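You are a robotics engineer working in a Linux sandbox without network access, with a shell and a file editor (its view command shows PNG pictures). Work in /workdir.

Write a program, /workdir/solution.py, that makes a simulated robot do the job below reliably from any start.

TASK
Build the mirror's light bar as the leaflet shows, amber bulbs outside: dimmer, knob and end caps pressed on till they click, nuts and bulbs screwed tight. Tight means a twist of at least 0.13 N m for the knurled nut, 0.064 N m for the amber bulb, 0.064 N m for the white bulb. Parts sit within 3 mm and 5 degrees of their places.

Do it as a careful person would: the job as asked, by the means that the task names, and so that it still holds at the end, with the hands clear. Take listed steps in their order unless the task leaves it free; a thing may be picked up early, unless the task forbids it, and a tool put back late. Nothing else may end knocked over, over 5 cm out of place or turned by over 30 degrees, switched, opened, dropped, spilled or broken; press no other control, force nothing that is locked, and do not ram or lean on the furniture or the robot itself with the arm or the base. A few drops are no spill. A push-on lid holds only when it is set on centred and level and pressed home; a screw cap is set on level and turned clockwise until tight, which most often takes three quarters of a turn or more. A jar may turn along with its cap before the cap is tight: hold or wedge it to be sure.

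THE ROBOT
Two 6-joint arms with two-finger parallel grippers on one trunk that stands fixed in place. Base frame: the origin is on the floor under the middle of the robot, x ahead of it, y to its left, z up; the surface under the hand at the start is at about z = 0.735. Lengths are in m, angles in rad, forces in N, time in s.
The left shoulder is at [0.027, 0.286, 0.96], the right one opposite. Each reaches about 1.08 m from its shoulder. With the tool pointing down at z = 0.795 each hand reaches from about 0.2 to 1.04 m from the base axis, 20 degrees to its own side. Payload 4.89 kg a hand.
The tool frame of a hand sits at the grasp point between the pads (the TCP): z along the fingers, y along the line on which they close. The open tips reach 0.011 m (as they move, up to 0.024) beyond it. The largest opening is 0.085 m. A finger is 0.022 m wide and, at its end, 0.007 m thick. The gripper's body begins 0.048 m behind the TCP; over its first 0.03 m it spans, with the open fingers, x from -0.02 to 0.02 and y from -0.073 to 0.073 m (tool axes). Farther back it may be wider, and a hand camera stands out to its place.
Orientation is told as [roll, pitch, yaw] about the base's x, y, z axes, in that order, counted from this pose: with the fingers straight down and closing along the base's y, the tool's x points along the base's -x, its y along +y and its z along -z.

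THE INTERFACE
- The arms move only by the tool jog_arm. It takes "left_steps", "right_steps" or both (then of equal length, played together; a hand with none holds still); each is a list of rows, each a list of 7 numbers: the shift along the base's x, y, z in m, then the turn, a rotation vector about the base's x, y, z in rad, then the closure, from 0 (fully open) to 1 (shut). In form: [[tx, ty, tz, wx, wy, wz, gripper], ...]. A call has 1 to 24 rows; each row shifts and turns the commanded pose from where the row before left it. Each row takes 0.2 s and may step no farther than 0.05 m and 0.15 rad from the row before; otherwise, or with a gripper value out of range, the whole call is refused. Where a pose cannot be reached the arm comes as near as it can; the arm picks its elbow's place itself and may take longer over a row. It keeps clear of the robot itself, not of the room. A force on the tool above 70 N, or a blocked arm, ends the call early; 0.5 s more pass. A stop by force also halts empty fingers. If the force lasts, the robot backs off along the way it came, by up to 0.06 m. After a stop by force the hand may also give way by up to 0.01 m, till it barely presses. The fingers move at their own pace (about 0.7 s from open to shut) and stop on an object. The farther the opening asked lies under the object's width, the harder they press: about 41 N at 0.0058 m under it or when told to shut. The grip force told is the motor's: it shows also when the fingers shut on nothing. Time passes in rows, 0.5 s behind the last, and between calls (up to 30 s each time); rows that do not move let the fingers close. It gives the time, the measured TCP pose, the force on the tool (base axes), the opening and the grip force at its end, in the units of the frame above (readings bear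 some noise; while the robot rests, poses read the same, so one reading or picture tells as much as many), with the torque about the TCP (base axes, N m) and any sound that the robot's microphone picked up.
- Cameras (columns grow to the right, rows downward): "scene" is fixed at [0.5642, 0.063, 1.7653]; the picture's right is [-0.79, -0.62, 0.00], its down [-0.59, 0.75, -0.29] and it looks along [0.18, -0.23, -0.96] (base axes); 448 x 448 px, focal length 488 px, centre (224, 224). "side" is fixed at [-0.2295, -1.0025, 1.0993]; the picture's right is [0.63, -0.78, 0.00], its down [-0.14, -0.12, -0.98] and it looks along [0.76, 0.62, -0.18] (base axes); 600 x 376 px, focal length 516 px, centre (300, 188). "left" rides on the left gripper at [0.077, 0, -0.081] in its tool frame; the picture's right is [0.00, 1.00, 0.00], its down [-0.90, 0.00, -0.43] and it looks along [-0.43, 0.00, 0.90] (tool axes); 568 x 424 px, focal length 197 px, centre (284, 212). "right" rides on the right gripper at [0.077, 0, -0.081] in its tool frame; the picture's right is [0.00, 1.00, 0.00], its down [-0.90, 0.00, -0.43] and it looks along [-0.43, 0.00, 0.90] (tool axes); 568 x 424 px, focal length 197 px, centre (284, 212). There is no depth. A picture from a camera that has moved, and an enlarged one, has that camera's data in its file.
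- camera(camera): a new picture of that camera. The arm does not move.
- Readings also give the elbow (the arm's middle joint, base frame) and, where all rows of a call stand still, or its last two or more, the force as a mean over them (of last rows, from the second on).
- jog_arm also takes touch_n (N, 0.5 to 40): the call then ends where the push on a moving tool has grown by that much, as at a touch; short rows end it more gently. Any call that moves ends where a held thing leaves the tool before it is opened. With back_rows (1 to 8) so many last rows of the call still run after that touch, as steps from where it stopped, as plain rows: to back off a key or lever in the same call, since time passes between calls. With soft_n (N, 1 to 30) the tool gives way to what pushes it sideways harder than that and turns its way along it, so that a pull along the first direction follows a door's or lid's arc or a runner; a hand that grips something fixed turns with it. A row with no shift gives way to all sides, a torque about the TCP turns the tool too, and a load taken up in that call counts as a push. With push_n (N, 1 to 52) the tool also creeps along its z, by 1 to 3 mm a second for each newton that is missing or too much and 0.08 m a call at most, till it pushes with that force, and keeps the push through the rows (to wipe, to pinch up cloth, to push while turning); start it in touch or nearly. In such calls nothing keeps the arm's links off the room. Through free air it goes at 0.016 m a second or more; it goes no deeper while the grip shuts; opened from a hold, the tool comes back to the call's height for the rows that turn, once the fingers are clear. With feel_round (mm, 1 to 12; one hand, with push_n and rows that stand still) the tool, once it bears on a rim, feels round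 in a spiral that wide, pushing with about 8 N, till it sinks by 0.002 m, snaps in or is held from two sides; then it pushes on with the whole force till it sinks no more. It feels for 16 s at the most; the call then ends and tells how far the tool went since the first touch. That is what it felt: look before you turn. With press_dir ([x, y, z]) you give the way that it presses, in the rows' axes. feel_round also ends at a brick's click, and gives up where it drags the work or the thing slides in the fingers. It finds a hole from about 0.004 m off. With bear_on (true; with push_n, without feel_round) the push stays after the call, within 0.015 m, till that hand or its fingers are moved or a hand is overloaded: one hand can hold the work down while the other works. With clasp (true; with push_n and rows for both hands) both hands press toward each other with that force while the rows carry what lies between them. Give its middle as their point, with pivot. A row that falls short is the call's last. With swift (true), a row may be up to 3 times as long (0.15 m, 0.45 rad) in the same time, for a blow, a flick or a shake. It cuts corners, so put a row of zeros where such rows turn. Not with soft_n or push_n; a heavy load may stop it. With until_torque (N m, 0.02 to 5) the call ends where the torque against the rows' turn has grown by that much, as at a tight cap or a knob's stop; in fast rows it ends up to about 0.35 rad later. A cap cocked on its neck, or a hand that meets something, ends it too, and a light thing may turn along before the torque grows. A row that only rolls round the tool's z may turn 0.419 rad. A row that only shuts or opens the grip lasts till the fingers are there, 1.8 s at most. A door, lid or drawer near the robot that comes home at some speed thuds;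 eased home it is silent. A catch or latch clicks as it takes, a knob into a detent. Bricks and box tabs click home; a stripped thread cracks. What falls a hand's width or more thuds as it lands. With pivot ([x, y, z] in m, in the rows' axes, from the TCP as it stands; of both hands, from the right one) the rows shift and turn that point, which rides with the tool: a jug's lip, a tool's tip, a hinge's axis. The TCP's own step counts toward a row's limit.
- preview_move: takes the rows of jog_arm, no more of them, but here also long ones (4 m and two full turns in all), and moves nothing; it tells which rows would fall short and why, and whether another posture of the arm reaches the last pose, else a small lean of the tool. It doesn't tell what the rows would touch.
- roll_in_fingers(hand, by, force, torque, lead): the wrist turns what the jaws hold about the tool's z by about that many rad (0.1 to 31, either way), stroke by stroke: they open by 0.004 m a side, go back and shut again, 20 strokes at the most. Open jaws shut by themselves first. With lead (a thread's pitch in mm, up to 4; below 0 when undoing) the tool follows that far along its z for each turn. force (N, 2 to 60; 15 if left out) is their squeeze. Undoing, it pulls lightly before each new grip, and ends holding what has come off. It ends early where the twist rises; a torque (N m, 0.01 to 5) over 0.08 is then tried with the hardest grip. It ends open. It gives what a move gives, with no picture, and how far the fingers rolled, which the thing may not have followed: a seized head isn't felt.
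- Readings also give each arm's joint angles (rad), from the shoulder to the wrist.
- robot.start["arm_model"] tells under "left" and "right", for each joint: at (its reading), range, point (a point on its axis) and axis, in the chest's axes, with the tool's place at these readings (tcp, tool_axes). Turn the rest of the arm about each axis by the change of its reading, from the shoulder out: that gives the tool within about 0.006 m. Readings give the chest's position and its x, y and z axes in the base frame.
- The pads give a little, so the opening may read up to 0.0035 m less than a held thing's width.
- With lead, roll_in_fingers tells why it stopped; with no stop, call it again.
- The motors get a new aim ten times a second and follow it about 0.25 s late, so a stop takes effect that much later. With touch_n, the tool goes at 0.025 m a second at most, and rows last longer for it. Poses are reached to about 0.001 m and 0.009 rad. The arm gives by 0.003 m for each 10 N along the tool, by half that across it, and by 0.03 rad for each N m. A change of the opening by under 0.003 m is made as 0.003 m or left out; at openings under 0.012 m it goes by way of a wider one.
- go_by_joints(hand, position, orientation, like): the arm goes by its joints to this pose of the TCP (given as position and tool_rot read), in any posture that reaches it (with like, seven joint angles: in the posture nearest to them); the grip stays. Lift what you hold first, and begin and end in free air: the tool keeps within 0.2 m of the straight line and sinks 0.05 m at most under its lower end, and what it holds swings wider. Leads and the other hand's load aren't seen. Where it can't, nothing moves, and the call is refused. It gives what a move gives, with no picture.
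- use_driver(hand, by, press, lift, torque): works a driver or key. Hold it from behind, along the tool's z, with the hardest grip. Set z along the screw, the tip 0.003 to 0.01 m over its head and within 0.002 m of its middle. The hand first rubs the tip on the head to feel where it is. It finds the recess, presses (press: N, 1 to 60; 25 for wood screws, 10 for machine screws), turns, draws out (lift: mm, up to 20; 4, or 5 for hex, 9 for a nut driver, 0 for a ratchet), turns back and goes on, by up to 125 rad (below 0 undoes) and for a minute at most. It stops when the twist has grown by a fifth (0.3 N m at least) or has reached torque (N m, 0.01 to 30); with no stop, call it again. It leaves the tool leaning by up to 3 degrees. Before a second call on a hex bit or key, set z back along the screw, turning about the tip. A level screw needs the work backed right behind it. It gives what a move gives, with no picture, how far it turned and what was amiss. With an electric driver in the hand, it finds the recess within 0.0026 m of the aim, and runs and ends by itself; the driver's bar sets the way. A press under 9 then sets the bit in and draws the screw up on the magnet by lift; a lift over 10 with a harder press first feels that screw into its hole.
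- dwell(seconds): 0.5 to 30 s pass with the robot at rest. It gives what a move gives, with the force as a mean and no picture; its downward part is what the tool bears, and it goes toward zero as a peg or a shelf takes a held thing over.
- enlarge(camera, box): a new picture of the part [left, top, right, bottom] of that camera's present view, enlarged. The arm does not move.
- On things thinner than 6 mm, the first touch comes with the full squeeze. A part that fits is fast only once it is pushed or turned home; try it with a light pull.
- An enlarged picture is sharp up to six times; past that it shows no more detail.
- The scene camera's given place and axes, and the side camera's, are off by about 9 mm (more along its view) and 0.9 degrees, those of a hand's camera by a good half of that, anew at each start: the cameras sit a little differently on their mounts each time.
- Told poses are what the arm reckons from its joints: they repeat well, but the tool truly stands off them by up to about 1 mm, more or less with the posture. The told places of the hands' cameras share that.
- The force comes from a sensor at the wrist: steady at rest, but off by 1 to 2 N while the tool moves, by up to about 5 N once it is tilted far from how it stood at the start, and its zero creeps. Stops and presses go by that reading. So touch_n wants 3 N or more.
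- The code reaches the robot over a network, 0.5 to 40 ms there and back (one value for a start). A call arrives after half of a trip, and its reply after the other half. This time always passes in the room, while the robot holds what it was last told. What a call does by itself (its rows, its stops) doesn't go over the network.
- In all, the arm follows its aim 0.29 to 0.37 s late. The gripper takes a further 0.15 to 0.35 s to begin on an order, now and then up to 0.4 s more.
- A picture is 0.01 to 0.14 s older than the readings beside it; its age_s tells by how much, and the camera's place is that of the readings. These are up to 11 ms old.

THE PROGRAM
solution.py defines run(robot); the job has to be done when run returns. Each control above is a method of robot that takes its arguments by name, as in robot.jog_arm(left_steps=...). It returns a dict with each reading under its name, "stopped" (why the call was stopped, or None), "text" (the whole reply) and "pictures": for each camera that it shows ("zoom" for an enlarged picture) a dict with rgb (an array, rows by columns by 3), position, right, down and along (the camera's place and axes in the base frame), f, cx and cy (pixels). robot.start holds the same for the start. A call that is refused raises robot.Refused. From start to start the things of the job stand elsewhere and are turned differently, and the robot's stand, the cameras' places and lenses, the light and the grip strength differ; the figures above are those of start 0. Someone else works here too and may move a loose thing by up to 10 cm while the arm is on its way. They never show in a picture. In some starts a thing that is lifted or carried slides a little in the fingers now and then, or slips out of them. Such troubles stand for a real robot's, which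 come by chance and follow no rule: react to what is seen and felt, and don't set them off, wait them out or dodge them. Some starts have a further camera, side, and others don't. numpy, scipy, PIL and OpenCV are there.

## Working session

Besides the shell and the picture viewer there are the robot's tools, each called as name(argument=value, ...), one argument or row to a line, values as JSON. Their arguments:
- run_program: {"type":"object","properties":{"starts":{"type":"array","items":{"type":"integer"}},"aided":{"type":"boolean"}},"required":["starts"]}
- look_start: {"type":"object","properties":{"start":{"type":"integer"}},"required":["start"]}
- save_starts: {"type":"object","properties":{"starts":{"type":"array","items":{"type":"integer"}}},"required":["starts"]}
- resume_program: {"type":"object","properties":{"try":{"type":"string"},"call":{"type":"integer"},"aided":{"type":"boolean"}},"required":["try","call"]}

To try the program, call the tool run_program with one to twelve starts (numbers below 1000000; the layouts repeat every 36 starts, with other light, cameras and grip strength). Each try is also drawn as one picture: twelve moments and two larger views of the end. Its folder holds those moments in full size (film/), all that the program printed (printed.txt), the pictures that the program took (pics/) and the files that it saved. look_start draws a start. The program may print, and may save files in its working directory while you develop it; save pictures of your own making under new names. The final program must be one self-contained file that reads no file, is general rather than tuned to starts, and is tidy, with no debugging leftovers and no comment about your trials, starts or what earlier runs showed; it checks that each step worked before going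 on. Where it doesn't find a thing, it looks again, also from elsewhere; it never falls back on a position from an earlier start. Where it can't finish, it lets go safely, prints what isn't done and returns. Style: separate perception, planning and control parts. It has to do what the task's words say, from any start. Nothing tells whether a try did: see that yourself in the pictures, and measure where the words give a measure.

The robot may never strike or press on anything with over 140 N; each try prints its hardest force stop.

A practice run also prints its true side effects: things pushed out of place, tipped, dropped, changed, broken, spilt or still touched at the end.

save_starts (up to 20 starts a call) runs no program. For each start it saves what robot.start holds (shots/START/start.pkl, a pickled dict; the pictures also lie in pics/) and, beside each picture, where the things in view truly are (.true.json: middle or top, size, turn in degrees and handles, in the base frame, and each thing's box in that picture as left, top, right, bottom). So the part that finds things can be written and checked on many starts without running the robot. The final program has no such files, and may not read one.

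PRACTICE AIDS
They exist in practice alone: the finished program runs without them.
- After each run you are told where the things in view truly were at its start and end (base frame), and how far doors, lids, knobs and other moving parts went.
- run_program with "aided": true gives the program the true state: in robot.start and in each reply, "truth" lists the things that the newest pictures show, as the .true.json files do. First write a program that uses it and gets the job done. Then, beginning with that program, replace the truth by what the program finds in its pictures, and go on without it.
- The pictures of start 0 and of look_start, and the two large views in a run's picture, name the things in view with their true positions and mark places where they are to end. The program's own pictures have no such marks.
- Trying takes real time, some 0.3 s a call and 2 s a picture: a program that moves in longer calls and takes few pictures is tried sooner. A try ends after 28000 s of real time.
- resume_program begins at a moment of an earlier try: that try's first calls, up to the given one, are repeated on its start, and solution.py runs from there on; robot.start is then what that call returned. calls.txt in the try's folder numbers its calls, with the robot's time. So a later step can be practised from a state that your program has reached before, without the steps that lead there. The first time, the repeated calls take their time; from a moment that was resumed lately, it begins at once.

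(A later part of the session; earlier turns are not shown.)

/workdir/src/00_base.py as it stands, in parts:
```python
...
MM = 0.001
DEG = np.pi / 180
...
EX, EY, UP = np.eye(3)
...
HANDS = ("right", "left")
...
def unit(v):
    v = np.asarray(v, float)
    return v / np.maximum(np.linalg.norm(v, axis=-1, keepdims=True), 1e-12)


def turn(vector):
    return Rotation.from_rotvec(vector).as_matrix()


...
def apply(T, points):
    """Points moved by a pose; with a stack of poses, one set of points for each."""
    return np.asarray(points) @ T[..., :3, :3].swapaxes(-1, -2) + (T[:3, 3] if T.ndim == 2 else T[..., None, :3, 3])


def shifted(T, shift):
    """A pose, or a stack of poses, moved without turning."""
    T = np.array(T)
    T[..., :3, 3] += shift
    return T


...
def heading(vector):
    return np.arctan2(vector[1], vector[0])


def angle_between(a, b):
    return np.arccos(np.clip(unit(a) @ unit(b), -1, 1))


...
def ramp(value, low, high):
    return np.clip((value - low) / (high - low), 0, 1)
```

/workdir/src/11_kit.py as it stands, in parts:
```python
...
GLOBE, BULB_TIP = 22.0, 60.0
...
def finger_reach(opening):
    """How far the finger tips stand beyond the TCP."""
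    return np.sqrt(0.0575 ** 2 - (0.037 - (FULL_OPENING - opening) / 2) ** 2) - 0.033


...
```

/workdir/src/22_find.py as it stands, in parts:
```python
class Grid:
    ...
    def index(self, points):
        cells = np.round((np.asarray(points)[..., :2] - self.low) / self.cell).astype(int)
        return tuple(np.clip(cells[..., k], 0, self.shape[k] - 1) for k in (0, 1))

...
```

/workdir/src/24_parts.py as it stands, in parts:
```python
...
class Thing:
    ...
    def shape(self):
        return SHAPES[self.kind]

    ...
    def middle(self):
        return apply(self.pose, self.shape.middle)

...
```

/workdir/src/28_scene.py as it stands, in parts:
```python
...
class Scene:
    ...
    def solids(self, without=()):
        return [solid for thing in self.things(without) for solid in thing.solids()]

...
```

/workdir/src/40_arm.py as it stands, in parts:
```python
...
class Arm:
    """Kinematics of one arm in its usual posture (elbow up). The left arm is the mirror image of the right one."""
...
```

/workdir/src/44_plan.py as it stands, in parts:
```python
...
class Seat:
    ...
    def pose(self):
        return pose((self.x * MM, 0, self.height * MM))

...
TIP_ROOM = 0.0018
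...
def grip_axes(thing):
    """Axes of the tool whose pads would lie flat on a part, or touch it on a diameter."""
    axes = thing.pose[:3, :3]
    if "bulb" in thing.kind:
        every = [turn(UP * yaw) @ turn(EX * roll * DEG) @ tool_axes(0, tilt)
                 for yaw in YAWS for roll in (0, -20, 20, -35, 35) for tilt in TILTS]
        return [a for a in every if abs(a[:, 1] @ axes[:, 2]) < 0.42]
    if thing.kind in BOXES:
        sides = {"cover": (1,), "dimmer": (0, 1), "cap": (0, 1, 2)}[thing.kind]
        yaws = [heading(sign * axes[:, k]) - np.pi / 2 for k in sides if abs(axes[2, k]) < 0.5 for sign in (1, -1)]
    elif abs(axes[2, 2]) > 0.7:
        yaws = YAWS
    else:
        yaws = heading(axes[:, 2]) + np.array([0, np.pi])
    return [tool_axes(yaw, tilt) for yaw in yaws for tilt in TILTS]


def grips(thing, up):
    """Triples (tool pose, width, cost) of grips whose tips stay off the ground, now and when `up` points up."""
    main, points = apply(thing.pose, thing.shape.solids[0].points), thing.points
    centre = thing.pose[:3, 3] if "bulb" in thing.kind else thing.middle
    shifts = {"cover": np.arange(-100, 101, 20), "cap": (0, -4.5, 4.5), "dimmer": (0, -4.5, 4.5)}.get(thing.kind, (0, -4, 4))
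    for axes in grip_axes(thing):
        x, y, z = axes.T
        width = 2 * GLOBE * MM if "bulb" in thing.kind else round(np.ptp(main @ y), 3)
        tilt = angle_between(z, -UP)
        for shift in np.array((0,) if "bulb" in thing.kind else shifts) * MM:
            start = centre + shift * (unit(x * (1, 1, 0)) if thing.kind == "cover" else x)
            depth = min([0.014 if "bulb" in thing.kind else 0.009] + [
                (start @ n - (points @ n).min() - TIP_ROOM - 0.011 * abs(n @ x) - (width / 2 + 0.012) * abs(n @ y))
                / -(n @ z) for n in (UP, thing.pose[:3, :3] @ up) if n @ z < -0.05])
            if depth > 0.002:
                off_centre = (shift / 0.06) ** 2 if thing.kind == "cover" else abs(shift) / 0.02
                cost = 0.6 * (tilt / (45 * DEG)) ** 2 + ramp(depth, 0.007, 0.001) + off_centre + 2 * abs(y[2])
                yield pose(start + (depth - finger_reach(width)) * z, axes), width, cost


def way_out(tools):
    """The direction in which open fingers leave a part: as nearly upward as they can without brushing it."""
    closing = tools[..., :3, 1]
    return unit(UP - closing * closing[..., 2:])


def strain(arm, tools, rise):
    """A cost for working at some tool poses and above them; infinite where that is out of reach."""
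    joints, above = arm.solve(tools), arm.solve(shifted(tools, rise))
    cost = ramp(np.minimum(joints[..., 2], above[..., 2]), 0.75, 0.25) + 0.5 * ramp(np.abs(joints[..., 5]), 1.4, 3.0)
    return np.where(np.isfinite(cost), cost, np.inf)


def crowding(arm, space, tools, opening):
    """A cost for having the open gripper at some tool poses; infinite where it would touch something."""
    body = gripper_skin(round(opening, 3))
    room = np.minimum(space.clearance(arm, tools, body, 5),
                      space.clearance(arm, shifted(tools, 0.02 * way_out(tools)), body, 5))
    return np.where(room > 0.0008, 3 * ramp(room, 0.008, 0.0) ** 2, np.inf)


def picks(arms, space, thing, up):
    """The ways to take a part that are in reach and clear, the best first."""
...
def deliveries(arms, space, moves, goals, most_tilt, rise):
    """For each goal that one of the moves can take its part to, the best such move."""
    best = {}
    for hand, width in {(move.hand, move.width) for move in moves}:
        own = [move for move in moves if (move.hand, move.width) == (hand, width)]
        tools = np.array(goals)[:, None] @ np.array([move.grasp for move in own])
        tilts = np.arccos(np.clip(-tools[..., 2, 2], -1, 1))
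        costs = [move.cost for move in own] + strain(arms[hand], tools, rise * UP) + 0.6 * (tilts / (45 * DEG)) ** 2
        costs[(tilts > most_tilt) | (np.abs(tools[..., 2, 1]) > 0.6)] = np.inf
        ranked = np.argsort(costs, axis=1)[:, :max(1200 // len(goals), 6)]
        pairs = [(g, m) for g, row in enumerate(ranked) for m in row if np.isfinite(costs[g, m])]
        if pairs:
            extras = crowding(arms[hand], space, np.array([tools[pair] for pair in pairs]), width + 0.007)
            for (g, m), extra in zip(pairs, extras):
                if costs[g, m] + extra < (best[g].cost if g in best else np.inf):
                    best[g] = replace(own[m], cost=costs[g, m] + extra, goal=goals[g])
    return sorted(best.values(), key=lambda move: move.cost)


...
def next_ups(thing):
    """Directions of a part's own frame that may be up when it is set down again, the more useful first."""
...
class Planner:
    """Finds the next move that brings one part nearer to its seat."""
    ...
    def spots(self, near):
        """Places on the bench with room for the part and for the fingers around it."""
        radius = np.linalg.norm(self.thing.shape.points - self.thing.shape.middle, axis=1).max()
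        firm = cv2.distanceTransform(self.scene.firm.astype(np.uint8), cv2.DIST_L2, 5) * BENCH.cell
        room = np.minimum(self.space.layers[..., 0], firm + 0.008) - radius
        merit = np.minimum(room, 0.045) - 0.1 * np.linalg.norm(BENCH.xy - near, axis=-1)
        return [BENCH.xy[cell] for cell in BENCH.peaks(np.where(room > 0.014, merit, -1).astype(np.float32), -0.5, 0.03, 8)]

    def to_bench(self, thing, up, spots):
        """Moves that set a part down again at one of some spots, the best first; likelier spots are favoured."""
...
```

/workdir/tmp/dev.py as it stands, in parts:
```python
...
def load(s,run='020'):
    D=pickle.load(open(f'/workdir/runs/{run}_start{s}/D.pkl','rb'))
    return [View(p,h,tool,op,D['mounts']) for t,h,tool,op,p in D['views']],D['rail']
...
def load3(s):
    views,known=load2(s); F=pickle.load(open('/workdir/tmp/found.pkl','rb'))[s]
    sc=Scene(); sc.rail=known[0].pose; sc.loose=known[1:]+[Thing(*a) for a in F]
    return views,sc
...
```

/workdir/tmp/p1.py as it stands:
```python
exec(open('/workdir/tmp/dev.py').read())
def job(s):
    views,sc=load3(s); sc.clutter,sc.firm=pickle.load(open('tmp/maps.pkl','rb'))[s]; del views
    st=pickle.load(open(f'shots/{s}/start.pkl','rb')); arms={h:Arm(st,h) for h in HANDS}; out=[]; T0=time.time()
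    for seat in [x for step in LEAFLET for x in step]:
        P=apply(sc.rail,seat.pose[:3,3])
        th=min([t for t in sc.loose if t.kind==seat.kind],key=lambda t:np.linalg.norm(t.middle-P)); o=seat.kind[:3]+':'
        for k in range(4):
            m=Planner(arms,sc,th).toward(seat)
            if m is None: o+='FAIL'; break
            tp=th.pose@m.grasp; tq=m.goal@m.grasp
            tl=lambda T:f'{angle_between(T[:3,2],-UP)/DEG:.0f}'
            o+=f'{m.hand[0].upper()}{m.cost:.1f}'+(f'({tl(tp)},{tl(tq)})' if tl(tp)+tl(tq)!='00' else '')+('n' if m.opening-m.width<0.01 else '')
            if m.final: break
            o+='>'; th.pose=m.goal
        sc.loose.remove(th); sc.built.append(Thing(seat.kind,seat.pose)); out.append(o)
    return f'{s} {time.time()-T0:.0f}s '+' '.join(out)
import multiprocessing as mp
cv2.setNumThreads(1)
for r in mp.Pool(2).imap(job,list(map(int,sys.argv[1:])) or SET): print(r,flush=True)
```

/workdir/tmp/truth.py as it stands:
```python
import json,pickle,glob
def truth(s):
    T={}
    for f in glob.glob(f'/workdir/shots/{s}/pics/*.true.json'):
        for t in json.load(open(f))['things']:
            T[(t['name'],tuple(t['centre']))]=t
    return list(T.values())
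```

```bash
cd /workdir && python3 - <<'E'
p='src/44_plan.py'; s=open(p).read()
s=s.replace("""    centre = thing.pose[:3, 3] if "bulb" in thing.kind else thing.middle
""","""    centre, deepest = (thing.pose[:3, 3], 0.014) if "bulb" in thing.kind else (thing.middle, 0.6 * thing.shape.middle[2])
""")
s=s.replace("""depth = min([0.014 if "bulb" in thing.kind else 0.009] + [""","""depth = min([deepest] + [""")
s=s.replace("ramp(depth, 0.007, 0.001)","ramp(depth, min(deepest, 0.007), 0.0)")
s=s.replace("""            extras = crowding(arms[hand], space, np.array([tools[pair] for pair in pairs]), width + 0.007)
""","""            extras = crowding(arms[hand], space, shifted([tools[pair] for pair in pairs], 0.005 * UP), width + 0.007)
""")
open(p,'w').write(s)
E
OMP_NUM_THREADS=1 python3 tmp/p1.py
```

```text
0 17s dim:R3.4(45,45)>R0.1 cov:R0.1 nut:R0.1 nut:R0.1 kno:R0.0 cap:R6.3(53,37)>R2.7 cap:FAIL ros:R0.1 ros:R0.1 ros:R0.1 ros:R0.1 sle:R0.1 sle:R0.0 sle:R0.1 sle:R0.1(12,12) amb:R1.6(23,52) whi:R1.8(23,54) whi:FAIL amb:R1.8(32,43)
5 18s dim:R3.4(45,45)>R0.1 cov:R0.3(12,12) nut:R0.1 nut:R0.1 kno:R2.5(12,12)>R0.0 cap:FAIL cap:FAIL ros:R0.1 ros:R0.1 ros:R0.1 ros:R0.1 sle:R0.0 sle:R0.1 sle:R0.7(25,25) sle:R0.2(12,12) amb:R0.5(25,26) whi:L6.2(32,33)>R0.8(37,38) whi:L6.7(41,41)>R0.8(37,37) amb:L1.0(25,52)
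9 16s dim:R3.4(45,45)>R0.0 cov:R1.0(12,12) nut:R0.1 nut:R0.5 kno:R0.0 cap:FAIL cap:FAIL ros:R0.1 ros:R0.1 ros:R0.3 ros:L0.1 sle:R0.1 sle:R0.0 sle:R0.1(12,12) sle:R0.2(12,12) amb:R3.1(41,46) whi:L1.1(25,50) whi:L0.8(37,36) amb:L1.8(25,50)
10 24s dim:R4.8>R3.3(45,45)>R0.0 cov:R1.2(12,12) nut:R0.0 nut:R0.1 kno:R0.0 cap:FAIL cap:FAIL ros:R0.1 ros:R0.1 ros:R0.1 ros:L0.1 sle:R0.0 sle:R0.0 sle:R0.1 sle:R0.9(25,25) amb:R0.1(12,12) whi:L1.9(23,59) whi:R0.8(37,37) amb:L5.3(41,39)>R0.8(37,37)
12 23s dim:R4.8>R3.3(45,45)>L0.0 cov:R0.0 nut:R2.5(25,25)>R0.0 nut:R0.0 kno:R0.0 cap:FAIL cap:FAIL ros:R0.1 ros:R0.1 ros:R0.1 ros:R0.1 sle:R0.1 sle:R0.0 sle:R0.0 sle:R0.1(12,12) amb:L1.2(25,49) whi:R0.9(37,39) whi:L0.8(37,37) amb:L3.0(35,53)
15 21s dim:R3.4(45,45)>R0.0 cov:FAIL nut:R0.4 nut:R0.1 kno:R0.0 cap:FAIL cap:FAIL ros:R0.1 ros:R0.1 ros:R0.1 ros:R0.5 sle:R0.2 sle:R0.0 sle:R0.4(12,12) sle:R0.6(12,12) amb:L4.8(32,29)>R0.8(37,37) whi:FAIL whi:L2.4(32,58) amb:L3.7(37,35)>R0.8(37,37)
16 17s dim:R3.5(45,45)>R0.1 cov:FAIL nut:R0.1 nut:R1.3 kno:R2.5(12,12)>R0.2 cap:FAIL cap:FAIL ros:R0.1 ros:R0.1 ros:R0.7 ros:L0.2 sle:R0.3(12,12) sle:R0.0 sle:R0.2(12,12) sle:R0.7(25,25) amb:R0.7(37,31) whi:L1.6(23,52) whi:L0.9(37,37) amb:FAIL
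21 17s dim:R3.3(45,45)>R0.0 cov:R0.8(12,12) nut:R0.0 nut:R0.2 kno:R0.0 cap:FAIL cap:FAIL ros:R0.1 ros:R0.1 ros:R0.1 ros:L0.3 sle:R0.2 sle:R0.0 sle:R0.0 sle:R0.7(25,25) amb:FAIL whi:FAIL whi:R2.3(32,60) amb:L0.1(12,12)
26 22s dim:R4.9>R3.4(45,45)>R0.0 cov:R0.0 nut:R0.1 nut:R0.1 kno:R0.0 cap:FAIL cap:FAIL ros:R0.1 ros:R0.1 ros:R0.1 ros:L0.6 sle:R0.0 sle:R0.1 sle:R0.0 sle:R0.0 amb:R1.7(32,42) whi:L2.5(32,57) whi:R1.3(25,51) amb:L1.1(12,61)
32 19s dim:R3.3(37,53)>R0.0 cov:R0.9(12,12) nut:R0.0 nut:L0.0 kno:R0.0 cap:FAIL cap:FAIL ros:R0.1 ros:R0.1 ros:L0.1 ros:L0.1 sle:R0.0 sle:R0.0 sle:R0.1(12,12) sle:R0.4(12,12) amb:L1.1(37,38) whi:R0.1(12,13) whi:FAIL amb:L0.7(37,34)
33 18s dim:L3.4(45,45)>L0.0 cov:R0.6(12,12) nut:R0.1 nut:R0.2 kno:R0.0 cap:FAIL cap:FAIL ros:R0.1 ros:L0.1 ros:L0.1 ros:L0.1 sle:R0.2 sle:R0.0 sle:R0.0 sle:R0.1(12,12) amb:L1.2(37,37) whi:L0.0(0,1) whi:R3.5(48,36) amb:L2.0(25,47)
34 18s dim:R4.9>R3.4(45,45)>R0.1 cov:R0.6 nut:R0.1 nut:R0.1 kno:R0.2 cap:FAIL cap:FAIL ros:R0.1 ros:R0.1 ros:R0.1 ros:R0.1 sle:R0.1 sle:R0.0 sle:R0.1 sle:R0.0 amb:R3.0(20,62) whi:R1.1(25,51) whi:R0.0(0,1) amb:R0.9(37,41)
```

```bash
cd /workdir && python3 - <<'E'
p='src/44_plan.py'; s=open(p).read()
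s=s.replace("""        return pose((self.x * MM, 0, self.height * MM))""","""        return pose((self.x * MM, 0, self.height * MM), turn(UP * np.pi / 2) if self.kind == "cap" else None)""")
s=s.replace("(0, -20, 20, -35, 35)","(0, -18, 18, -28, 28)")
old=s[s.index("def grips("):s.index("def way_out")]
new='''def grips(thing, up):
    """Triples (tool pose, width, cost) of grips whose tips stay off the ground, now and when `up` points up."""
    main, points, centre = apply(thing.pose, thing.shape.solids[0].points), thing.points, thing.middle
    deepest = 0.6 * thing.shape.middle[2]
    choices = [(shift * MM, deepest) for shift in (range(-100, 101, 20) if thing.kind == "cover" else (0, -4.5, 4.5))]
    if "bulb" in thing.kind:
        centre, deepest, choices = thing.pose[:3, 3], 0.014, [(0, 0.014), (0, 0.005)]
    floors = [(normal, (points @ normal).min() + TIP_ROOM) for normal in (UP, thing.pose[:3, :3] @ up)]
    for axes, (shift, depth) in itertools.product(grip_axes(thing), choices):
        x, y, z = axes.T
        width = 2 * GLOBE * MM if "bulb" in thing.kind else round(np.ptp(main @ y), 3)
        start = centre + shift * (unit(x * (1, 1, 0)) if thing.kind == "cover" else x)
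        for normal, level in floors:
            corner = start @ normal - 0.011 * abs(normal @ x) - (width / 2 + 0.0105) * abs(normal @ y)
            depth = min(depth, (corner - level) / max(-normal @ z, 0.05))
        if depth > 0.002:
            off_centre = (shift / 0.06) ** 2 if thing.kind == "cover" else abs(shift) / 0.02
            cost = (0.6 * (angle_between(z, -UP) / (45 * DEG)) ** 2 + 2 * abs(y[2]) + off_centre
                    + ramp(depth, min(deepest, 0.008), 0.0))
            yield pose(start + (depth - finger_reach(width)) * z, axes), width, cost


'''
s=s.replace(old,new)
open(p,'w').write(s)
E
OMP_NUM_THREADS=1 python3 tmp/p1.py | sed -E 's/ (nut|kno|ros|sle):[RL][0-1]\.[0-9](\([0-9,]*\))?//g'
```

```text
0 15s dim:R3.4(45,45)>R0.1 cov:R0.1 cap:R4.8(53,37)>R1.2 cap:L7.1>R5.4(53,37)>R1.4 amb:R1.2(12,62) whi:R1.8(22,58) whi:FAIL amb:R1.4(25,51)
5 12s dim:R3.4(45,45)>R0.1 cov:R0.3(12,12) kno:R2.5(12,12)>R0.0 cap:R6.5>R4.9(53,37)>R1.2 cap:FAIL amb:R0.5(25,26) whi:R2.8(30,54) whi:L3.9(18,69) amb:L1.0(25,52)
9 15s dim:R3.4(45,45)>R0.0 cov:R1.0(12,12) cap:R6.9(12,12)>R4.9(53,37)>R1.3 cap:FAIL amb:R2.8(41,45) whi:L1.1(25,50) whi:L0.8(37,36) amb:L1.8(25,50)
10 15s dim:R4.8>R3.3(45,45)>R0.0 cov:R1.2(12,12) cap:R6.1>R4.5(53,37)>R0.8 cap:L3.0(25,25)>L1.2 amb:R0.1(12,12) whi:L1.6(12,60) whi:R0.8(37,37) amb:L5.2(41,38)>R0.8(37,37)
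12 17s dim:R4.8>R3.3(45,45)>L0.0 cov:R0.0 nut:R2.2(12,12)>R0.0 cap:R4.9(53,37)>R1.2 cap:R6.8(12,12)>L4.7(53,37)>R0.9 amb:L1.2(25,49) whi:R0.9(37,39) whi:L0.8(37,37) amb:R2.6(28,56)
15 14s dim:R3.4(45,45)>R0.0 cov:FAIL cap:R5.4(53,37)>R0.8 cap:L8.9(12,12)n>L5.1(53,37)>L1.5 amb:L4.8(22,19)n>R0.8(37,38) whi:R2.7(28,58) whi:L2.7(30,57) amb:L3.7(37,35)>R0.8(37,37)
16 17s dim:R3.5(45,45)>R0.1 cov:FAIL kno:R2.5(12,12)>R0.2 cap:FAIL cap:FAIL amb:R0.7(37,31) whi:L1.6(22,53) whi:L0.9(37,37) amb:L4.8(30,69)
21 14s dim:R3.3(45,45)>R0.0 cov:R0.8(12,12) cap:R6.6>R4.9(53,37)>R1.2 cap:FAIL amb:R3.1(28,59) whi:L2.9(28,62) whi:L2.2(30,59) amb:L0.1(12,12)
26 11s dim:R4.9>R3.4(45,45)>R0.0 cov:R0.0 cap:R1.2 cap:L1.5 amb:R1.8(30,43) whi:R2.4(30,51) whi:R1.2(37,38) amb:L1.1(12,61)
32 13s dim:R3.3(37,53)>R0.0 cov:R0.9(12,12) cap:FAIL cap:L1.8 amb:L1.1(37,38) whi:R0.1(12,13) whi:L2.7(30,49) amb:L0.7(37,34)
33 17s dim:R3.4(45,45)>L0.0 cov:R0.6(12,12) cap:R6.5>L4.8(53,37)>R1.2 cap:FAIL amb:L1.2(37,37) whi:L0.0(0,1) whi:L2.9(28,60) amb:L1.9(30,41)
34 15s dim:R4.9>L3.4(45,45)>R0.1 cov:R0.6 cap:FAIL cap:L7.8(25,25)>L4.9(53,37)>R1.2 amb:R2.1(30,53) whi:R1.1(25,51) whi:R0.0(0,1) amb:R0.9(37,41)
```

```bash
cd /workdir && cat > tmp/p2.py <<'E'
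exec(open('/workdir/tmp/dev.py').read())
for s,k,xy in ((5,'cap',(.99,.01)),(9,'cap',(.89,.3)),(16,'cap',(.93,-.28)),(16,'cap',(.66,.27)),(21,'cap',(1.06,.13)),(32,'cap',(1,-.39)),(33,'cap',(1,.13)),(34,'cap',(.94,-.52)),(0,'white bulb',(.65,.09))):
    views,sc=load3(s); sc.clutter,sc.firm=pickle.load(open('tmp/maps.pkl','rb'))[s]; del views
    st=pickle.load(open(f'shots/{s}/start.pkl','rb')); arms={h:Arm(st,h) for h in HANDS}
    th=min([t for t in sc.loose if t.kind==k],key=lambda t:np.linalg.norm(t.middle[:2]-xy))
    P=Planner(arms,sc,th); o=[]
    for up in next_ups(th):
        g=list(grips(th,up)); tools=np.array([a[0] for a in g])
        r=sum(np.isfinite(strain(a,tools,HOVER*way_out(tools))).sum() for a in arms.values())
        pk=picks(arms,P.space,th,up); sp=P.spots((0.66,0)); tb=P.to_bench(th,up,sp)
        o.append(f'grips {len(g)} reach {r} picks {len(pk)} {[round(float(m.cost),1) for m in pk[:2]]} bench {len(tb)} {[(round(float(m.cost),1),m.goal[:2,3].round(2).tolist()) for m in tb[:1]]}')
    print(s,th.middle,round(heading(th.pose[:,0])/DEG),o)
E
python3 tmp/p2.py
```

```text
5 [0.9914 0.0109 0.7434] 76 ['grips 26 reach 8 picks 0 [] bench 0 []', 'grips 76 reach 8 picks 0 [] bench 0 []']
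9 [0.8924 0.3042 0.7434] 138 ['grips 26 reach 24 picks 19 [0.2, 0.4] bench 0 []', 'grips 76 reach 60 picks 52 [0.2, 0.2] bench 48 [(0.2, [0.72, -0.06])]']
16 [ 0.9265 -0.2837  0.7433] 98 ['grips 26 reach 9 picks 8 [0.3, 0.5] bench 0 []', 'grips 76 reach 49 picks 44 [0.3, 0.3] bench 48 [(0.3, [0.73, -0.08])]']
16 [0.6631 0.2731 0.7435] 107 ['grips 26 reach 41 picks 35 [0.5, 0.6] bench 0 []', 'grips 76 reach 113 picks 94 [0.2, 0.3] bench 48 [(0.2, [0.73, -0.09])]']
21 [1.0556 0.1315 0.7434] 32 ['grips 26 reach 2 picks 1 [4.2] bench 0 []', 'grips 76 reach 2 picks 1 [4.2] bench 40 [(5.0, [0.64, 0.09])]']
32 [ 0.9973 -0.3915  0.7435] 90 ['grips 26 reach 7 picks 4 [0.7, 0.9] bench 0 []', 'grips 76 reach 8 picks 5 [0.7, 0.9] bench 43 [(0.8, [0.65, -0.18])]']
33 [0.9949 0.134  0.7434] 49 ['grips 26 reach 10 picks 5 [1.1, 1.2] bench 0 []', 'grips 76 reach 10 picks 5 [1.1, 1.2] bench 48 [(1.3, [0.65, -0.02])]']
34 [ 0.942  -0.5204  0.7434] 73 ['grips 26 reach 9 picks 5 [0.5, 0.5] bench 0 []', 'grips 76 reach 43 picks 33 [0.5, 0.5] bench 48 [(0.5, [0.59, 0.19])]']
0 [0.6656 0.0868 0.7586] 99 ['grips 580 reach 870 picks 0 [] bench 0 []']
```

```bash
cd /workdir && ls && wc -l src/*.py && cat build.sh && cat src/00_base.py src/10_shapes.py src/11_kit.py
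```

```text
__pycache__
build.sh
pics
runs
shots
solution.py
src
start0
tmp
   91 src/00_base.py
  141 src/10_shapes.py
   99 src/11_kit.py
  219 src/20_view.py
  108 src/22_find.py
  202 src/24_parts.py
   46 src/26_calibrate.py
   69 src/28_scene.py
   89 src/40_arm.py
   75 src/42_space.py
  220 src/44_plan.py
   86 src/60_hand.py
 1445 total
#!/bin/bash
# usage: build.sh [main file]
cd /workdir; cat src/[0-8]*.py ${1:-src/90_main.py} > solution.py; python3 -m py_compile solution.py && wc -l solution.py
"""Build the mirror's light bar with two arms.

The file has four parts: the kit's geometry, perception, planning and control; the job's steps come last.
Lengths are in metres, angles in radians, poses are 4 x 4 matrices in the robot's base frame.
"""
import copy
import itertools
from dataclasses import dataclass, field, replace
from functools import cached_property, lru_cache

import cv2
import numpy as np
from scipy.ndimage import binary_fill_holes, grey_opening
from scipy.optimize import least_squares
from scipy.spatial import ConvexHull
from scipy.spatial.transform import Rotation

MM = 0.001
DEG = np.pi / 180
TABLE = 0.735
EX, EY, UP = np.eye(3)
DOWN = np.diag([-1.0, 1.0, -1.0])
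HANDS = ("right", "left")


class Setback(Exception):
    """A step did not work, but may be tried again."""


def unit(v):
    v = np.asarray(v, float)
    return v / np.maximum(np.linalg.norm(v, axis=-1, keepdims=True), 1e-12)


def turn(vector):
    return Rotation.from_rotvec(vector).as_matrix()


def turn_vector(matrix):
    return Rotation.from_matrix(matrix[:3, :3]).as_rotvec()


def pose(position=(0, 0, 0), axes=None):
    T = np.eye(4)
    T[:3, 3] = position
    if axes is not None:
        T[:3, :3] = axes
    return T


def nudge(x):
    """The pose of a shift x[:3] and a turn x[3:6]."""
    return pose(x[:3], turn(x[3:6]))


def inverse(T):
    return pose(-T[:3, :3].T @ T[:3, 3], T[:3, :3].T)


def apply(T, points):
    """Points moved by a pose; with a stack of poses, one set of points for each."""
    return np.asarray(points) @ T[..., :3, :3].swapaxes(-1, -2) + (T[:3, 3] if T.ndim == 2 else T[..., None, :3, 3])


def shifted(T, shift):
    """A pose, or a stack of poses, moved without turning."""
    T = np.array(T)
    T[..., :3, 3] += shift
    return T


def slid(T, x):
    """A pose shifted by x[:3] and turned about the vertical by x[3]."""
    return pose(T[:3, 3] + x[:3], turn(UP * x[3]) @ T[:3, :3])


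def heading(vector):
    return np.arctan2(vector[1], vector[0])


def angle_between(a, b):
    return np.arccos(np.clip(unit(a) @ unit(b), -1, 1))


def gap(A, B):
    """Distance between the origins of two poses."""
    return np.linalg.norm(A[:3, 3] - B[:3, 3])


def ramp(value, low, high):
    return np.clip((value - low) / (high - low), 0, 1)


# ======================================================================================================================
# GEOMETRY: the parts of the kit and the gripper, as convex pieces
# ======================================================================================================================

def circle(radius, z, x=0.0, y=0.0, count=40):
    a = np.linspace(0, 2 * np.pi, count, endpoint=False)
    return np.c_[x + radius * np.cos(a), y + radius * np.sin(a), np.full(count, z)] * MM


def lathe(profile, x=0.0, y=0.0, count=40):
    """Points of a turned piece, from (radius, height) pairs in mm."""
    return np.vstack([circle(r, z, x, y, count) for r, z in profile])


def block(xs, ys, zs, bevel=0.0):
    """Corners of a box with bevelled edges, from its spans in mm."""
    spans = np.array([xs, ys, zs], float)
    middle, half = spans.mean(1), np.abs(spans[:, 1] - spans[:, 0]) / 2
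    signs = np.array(list(itertools.product((-1, 1), repeat=3)))
    return np.vstack([middle + signs * (half - bevel * (1 - axis)) for axis in np.eye(3)]) * MM


def rod(a, b, radius):
    """Points of a round rod between two points in mm."""
    a, b = np.array(a) * MM, np.array(b) * MM
    side = unit(np.cross(b - a, UP))
    ring = circle(radius, 0, count=12) @ np.array([side, np.cross(unit(b - a), side), unit(b - a)])
    return np.vstack([a + ring, b + ring])


def resample(points, pixels, step):
    """Evenly spaced points, and their outward normals in the picture, along a closed convex outline."""
    edges = np.roll(pixels, -1, 0) - pixels
    lengths = np.linalg.norm(edges, axis=1)
    run = np.r_[0, np.cumsum(lengths)]
    at = np.linspace(0, run[-1], int(np.clip(run[-1] / step, 8, 400)), endpoint=False)
    k = np.clip(np.searchsorted(run, at, side="right") - 1, 0, len(points) - 1)
    share = ((at - run[k]) / np.maximum(lengths[k], 1e-9))[:, None]
    normals = unit(edges[k][:, ::-1] * (1, -1))
    normals *= np.sign(np.sum(normals * (pixels[k] - pixels.mean(0)), 1, keepdims=True))
    return points[k] + share * (np.roll(points, -1, 0)[k] - points[k]), normals


def skin(points, spacing):
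    """Points about `spacing` apart all over the surface of a convex piece, its corners among them."""
    hull = ConvexHull(points)
    cloud = [points[hull.vertices]]
    for triangle in points[hull.simplices]:
        n = int(np.linalg.norm(triangle - np.roll(triangle, 1, 0), axis=1).max() / spacing * 2) + 1
        cloud.append(np.array([(i, j, n - i - j) for i in range(n + 1) for j in range(n + 1 - i)]) @ triangle / n)
    cloud = np.vstack(cloud)
    return cloud[np.unique(np.round(cloud / spacing), axis=0, return_index=True)[1]]


# Tones: how a piece stands out from what is behind it.
PLAIN, DARK, PALE, YELLOW, BLUISH = 0, 1, -1, 2, -2


class Solid:
    """A convex piece."""

    def __init__(self, points, tone=DARK):
        hull = ConvexHull(points)
        self.points = points[hull.vertices]
        self.planes = np.unique(hull.equations.round(6), axis=0)
        self.tone = tone

    def moved(self, T, tone=None):
        other = copy.copy(self)
        other.points, other.planes = apply(T, self.points), self.planes @ inverse(T)
        other.tone = self.tone if tone is None else tone
        return other

    def top(self, xy):
        """The height of the upper surface over some places within its footprint."""
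        roof = self.planes[self.planes[:, 2] > 0.05]
        return (-(xy @ roof[:, :2].T + roof[:, 3]) / roof[:, 2]).min(1)

    def outline(self, project, step):
        pixels = project(self.points)
        order = cv2.convexHull(pixels.astype(np.float32), returnPoints=False)[:, 0]
        return resample(self.points[order], pixels[order], step)

    def entry(self, eye, points, margin):
        """Where the rays from the eye (0) through the points (1) enter the piece; infinite where they miss it."""
        outside = self.planes[:, :3] @ eye + self.planes[:, 3] - margin
        rate = (points - eye) @ self.planes[:, :3].T
        at = -outside / np.where(np.abs(rate) < 1e-12, 1e-12, rate)
        enter = np.where(rate < 0, at, 0).max(1)
        leave = np.where(rate >= 0, at, np.inf).min(1)
        return np.where(enter < leave, enter, np.inf)


class Bore:
    """What one sees through a row of round openings in a piece, the outermost first."""

    def __init__(self, piece, rims, tone=DARK):
        self.piece, self.rims, self.tone = piece, rims, tone

    def outline(self, project, step):
        rings = [project(rim) for rim in self.rims]
        points, normals = [], []
        for i, rim in enumerate(self.rims):
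            p, n = resample(rim, rings[i], step)
            pixels, keep = project(p), np.ones(len(p), bool)
            for other in rings[:i] + rings[i + 1:]:
                edges, to = np.roll(other, -1, 0) - other, pixels[:, None] - other
                side = edges[:, 0] * to[..., 1] - edges[:, 1] * to[..., 0]
                keep &= (side > 0).all(1) | (side < 0).all(1)
            points.append(p[keep])
            normals.append(n[keep])
        return np.vstack(points), np.vstack(normals)

    def faces(self, eye):
        rim = self.rims[0]
        return unit(np.cross(rim[1] - rim[0], rim[2] - rim[1])) @ unit(eye - rim.mean(0)) > 0.2


@dataclass
class Shape:
    solids: list
    bores: list = field(default_factory=list)

    @cached_property
    def points(self):
        return np.vstack([solid.points for solid in self.solids])

    @cached_property
    def middle(self):
        """The middle of the main piece."""
        return (self.solids[0].points.min(0) + self.solids[0].points.max(0)) / 2

    @cached_property
    def skin(self):
        return np.vstack([skin(solid.points, 0.008) for solid in self.solids])

    def at(self, T, tone=None):
        """The solids of the shape at a pose."""
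        return [solid.moved(T, tone) for solid in self.solids]


# The rail's frame: x along it, z up from its underside. The kit's sizes are in mm.
SOCKETS = (-142.5, -47.5, 47.5, 142.5)
STUDS = (-95.0, 95.0)
CAP_PLACES = (-197.5, 197.5)
BASE_TOP, COVER_HEIGHT, SOCKET_TOP = 15.0, 26.0, 70.0
COVER_TOP = BASE_TOP + COVER_HEIGHT
RACK_HOLES = (-120.0, -40.0, 40.0, 120.0)
RACK_TOP = 25.0
GLOBE, BULB_TIP = 22.0, 60.0
BULB_LEAN = 16.4 * DEG


def rail_shape():
    solids, bores = [Solid(block((-207, 207), (-30, 30), (0, BASE_TOP), 0.5), PALE)], []
    for x in SOCKETS:
        solids.append(Solid(lathe([(13.5, BASE_TOP), (13.5, 66), (11.5, SOCKET_TOP)], x, count=28), PALE))
        bores.append(Bore(solids[-1], [circle(8.25, SOCKET_TOP, x), circle(7.3, 65, x)]))
    solids += [Solid(lathe([(2.5, BASE_TOP), (2.5, 52)], x, count=8), PLAIN) for x in STUDS]
    solids += [Solid(lathe([(1.75, BASE_TOP), (1.75, 21.8), (0.8, 23)], x, count=12)) for x in (-13, 13)]
    solids += [Solid(lathe([(3, BASE_TOP), (3, 24.7), (1.8, 26)], x, y, 12)) for x in CAP_PLACES for y in (-17, 17)]
    solids += [Solid(rod((side * 45, y, BASE_TOP + 1), (side * 128, y, BASE_TOP + 1), 1))
               for side in (-1, 1) for y in (-19, 19)]
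    return Shape(solids, bores)


def cover_shape():
    body = Solid(block((-188, 188), (-29, 29), (0, COVER_HEIGHT), 0.3), PLAIN)
    holes = [(x, 14.4) for x in SOCKETS] + [(x, 3.6) for x in STUDS] + [(0, 4.3)]
    return Shape([body], [Bore(body, [circle(r, COVER_HEIGHT, x), circle(r, COVER_HEIGHT - 3, x)]) for x, r in holes])


def rack_shape():
    body = Solid(block((-150, 150), (-22.5, 22.5), (0, RACK_TOP), 0.3), PLAIN)
    return Shape([body], [Bore(body, [circle(6.7, RACK_TOP, x)]) for x in RACK_HOLES])


def rosette_shape():
    body = Solid(lathe([(23, 0), (23, 6.8), (20, 9.3), (14.6, 10)]), YELLOW)
    return Shape([body], [Bore(body, [circle(14.6, 10), circle(14.6, 0)], BLUISH)])


def bulb_shape(tone):
    """The origin is the globe's middle; the screw base points along -z."""
    globe = [(GLOBE * np.cos(a), GLOBE * np.sin(a)) for a in np.linspace(-35, 89, 12) * DEG]
    neck = [(18, -12.7), (14, -20.5), (11.2, -29), (10, -39)]
    return Shape([Solid(lathe(globe, count=28), tone)]
                 + [Solid(lathe(neck[i:i + 2], count=20), PALE) for i in range(3)]
                 + [Solid(lathe([(7, -39), (7, 5 - BULB_TIP), (2.5, -BULB_TIP)], count=16), PLAIN)])


SHAPES = {
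    "rail": rail_shape(),
    "cover": cover_shape(),
    "rack": rack_shape(),
    "dimmer": Shape([Solid(block((-22, 22), (-15, 15), (0, 18), 0.7)),
                     Solid(lathe([(3, 18), (3, 39), (2, 40)], count=12), PALE)]),
    "nut": Shape([Solid(lathe([(9.4, 0), (9.4, 12), (8, 14.5), (5, 16.2), (0.5, 16.8)]), YELLOW)]),
    "knob": Shape([Solid(lathe([(12, 0), (12, 14.5), (10.5, 16)]))]),
    "cap": Shape([Solid(block((-29, 29), (-8.5, 8.5), (0, 28), 1.5))]),
    "rosette": rosette_shape(),
    "sleeve": Shape([Solid(lathe([(17.5, 0), (17.5, 22)]))]),
    "amber bulb": bulb_shape(YELLOW),
    "white bulb": bulb_shape(PALE),
}

FULL_OPENING = 0.085


def finger_reach(opening):
    """How far the finger tips stand beyond the TCP."""
    return np.sqrt(0.0575 ** 2 - (0.037 - (FULL_OPENING - opening) / 2) ** 2) - 0.033


def gripper_pieces(opening):
    """Convex point sets in the tool's frame: the two pads, the fingers' links, the body, the camera and the wrist."""
    w, tip = opening / 2 / MM, finger_reach(opening) / MM

    def prism(outline, half, side=1):
        return np.array([(x, side * y, z) for y, z in outline for x in (-half, half)]) * MM

    knuckle = (57 + 0.24 * w, -66 - 0.5 * w)
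    pad = [(w, tip), (w + 7, tip), (w + 12, tip - 37.5), (w, tip - 37.5)]
    link = [(w + 3, tip - 37.5), (w + 12, tip - 36), (w + 31, tip - 47), (knuckle[0] + 5, knuckle[1] - 5), (20, -90)]
    lever = [(w + 2, tip - 44), (w + 13, tip - 44), (20, -82), (7, -74)]
    return ([prism(pad, 11, side) for side in (-1, 1)]
            + [prism(link, 14, side) for side in (-1, 1)] + [prism(lever, 19.5, side) for side in (-1, 1)]
            + [block((-20, 20), (-22, 22), (-95, -62)),
               block((-57, -20), (-18, 18), (-112, -73)),
               block((30, 104), (-8, 8), (-130, -100)),
               block((63, 105), (-17, 17), (-122, -82)),
               lathe([(30, -72), (39, -90), (40, -190)], count=16)])


@lru_cache(maxsize=None)
def gripper_skin(opening):
    pieces = gripper_pieces(opening)
    return np.vstack([skin(points, spacing * MM) for points, spacing in zip(pieces, [5] * 2 + [10] * 4 + [14] * 5)])
```

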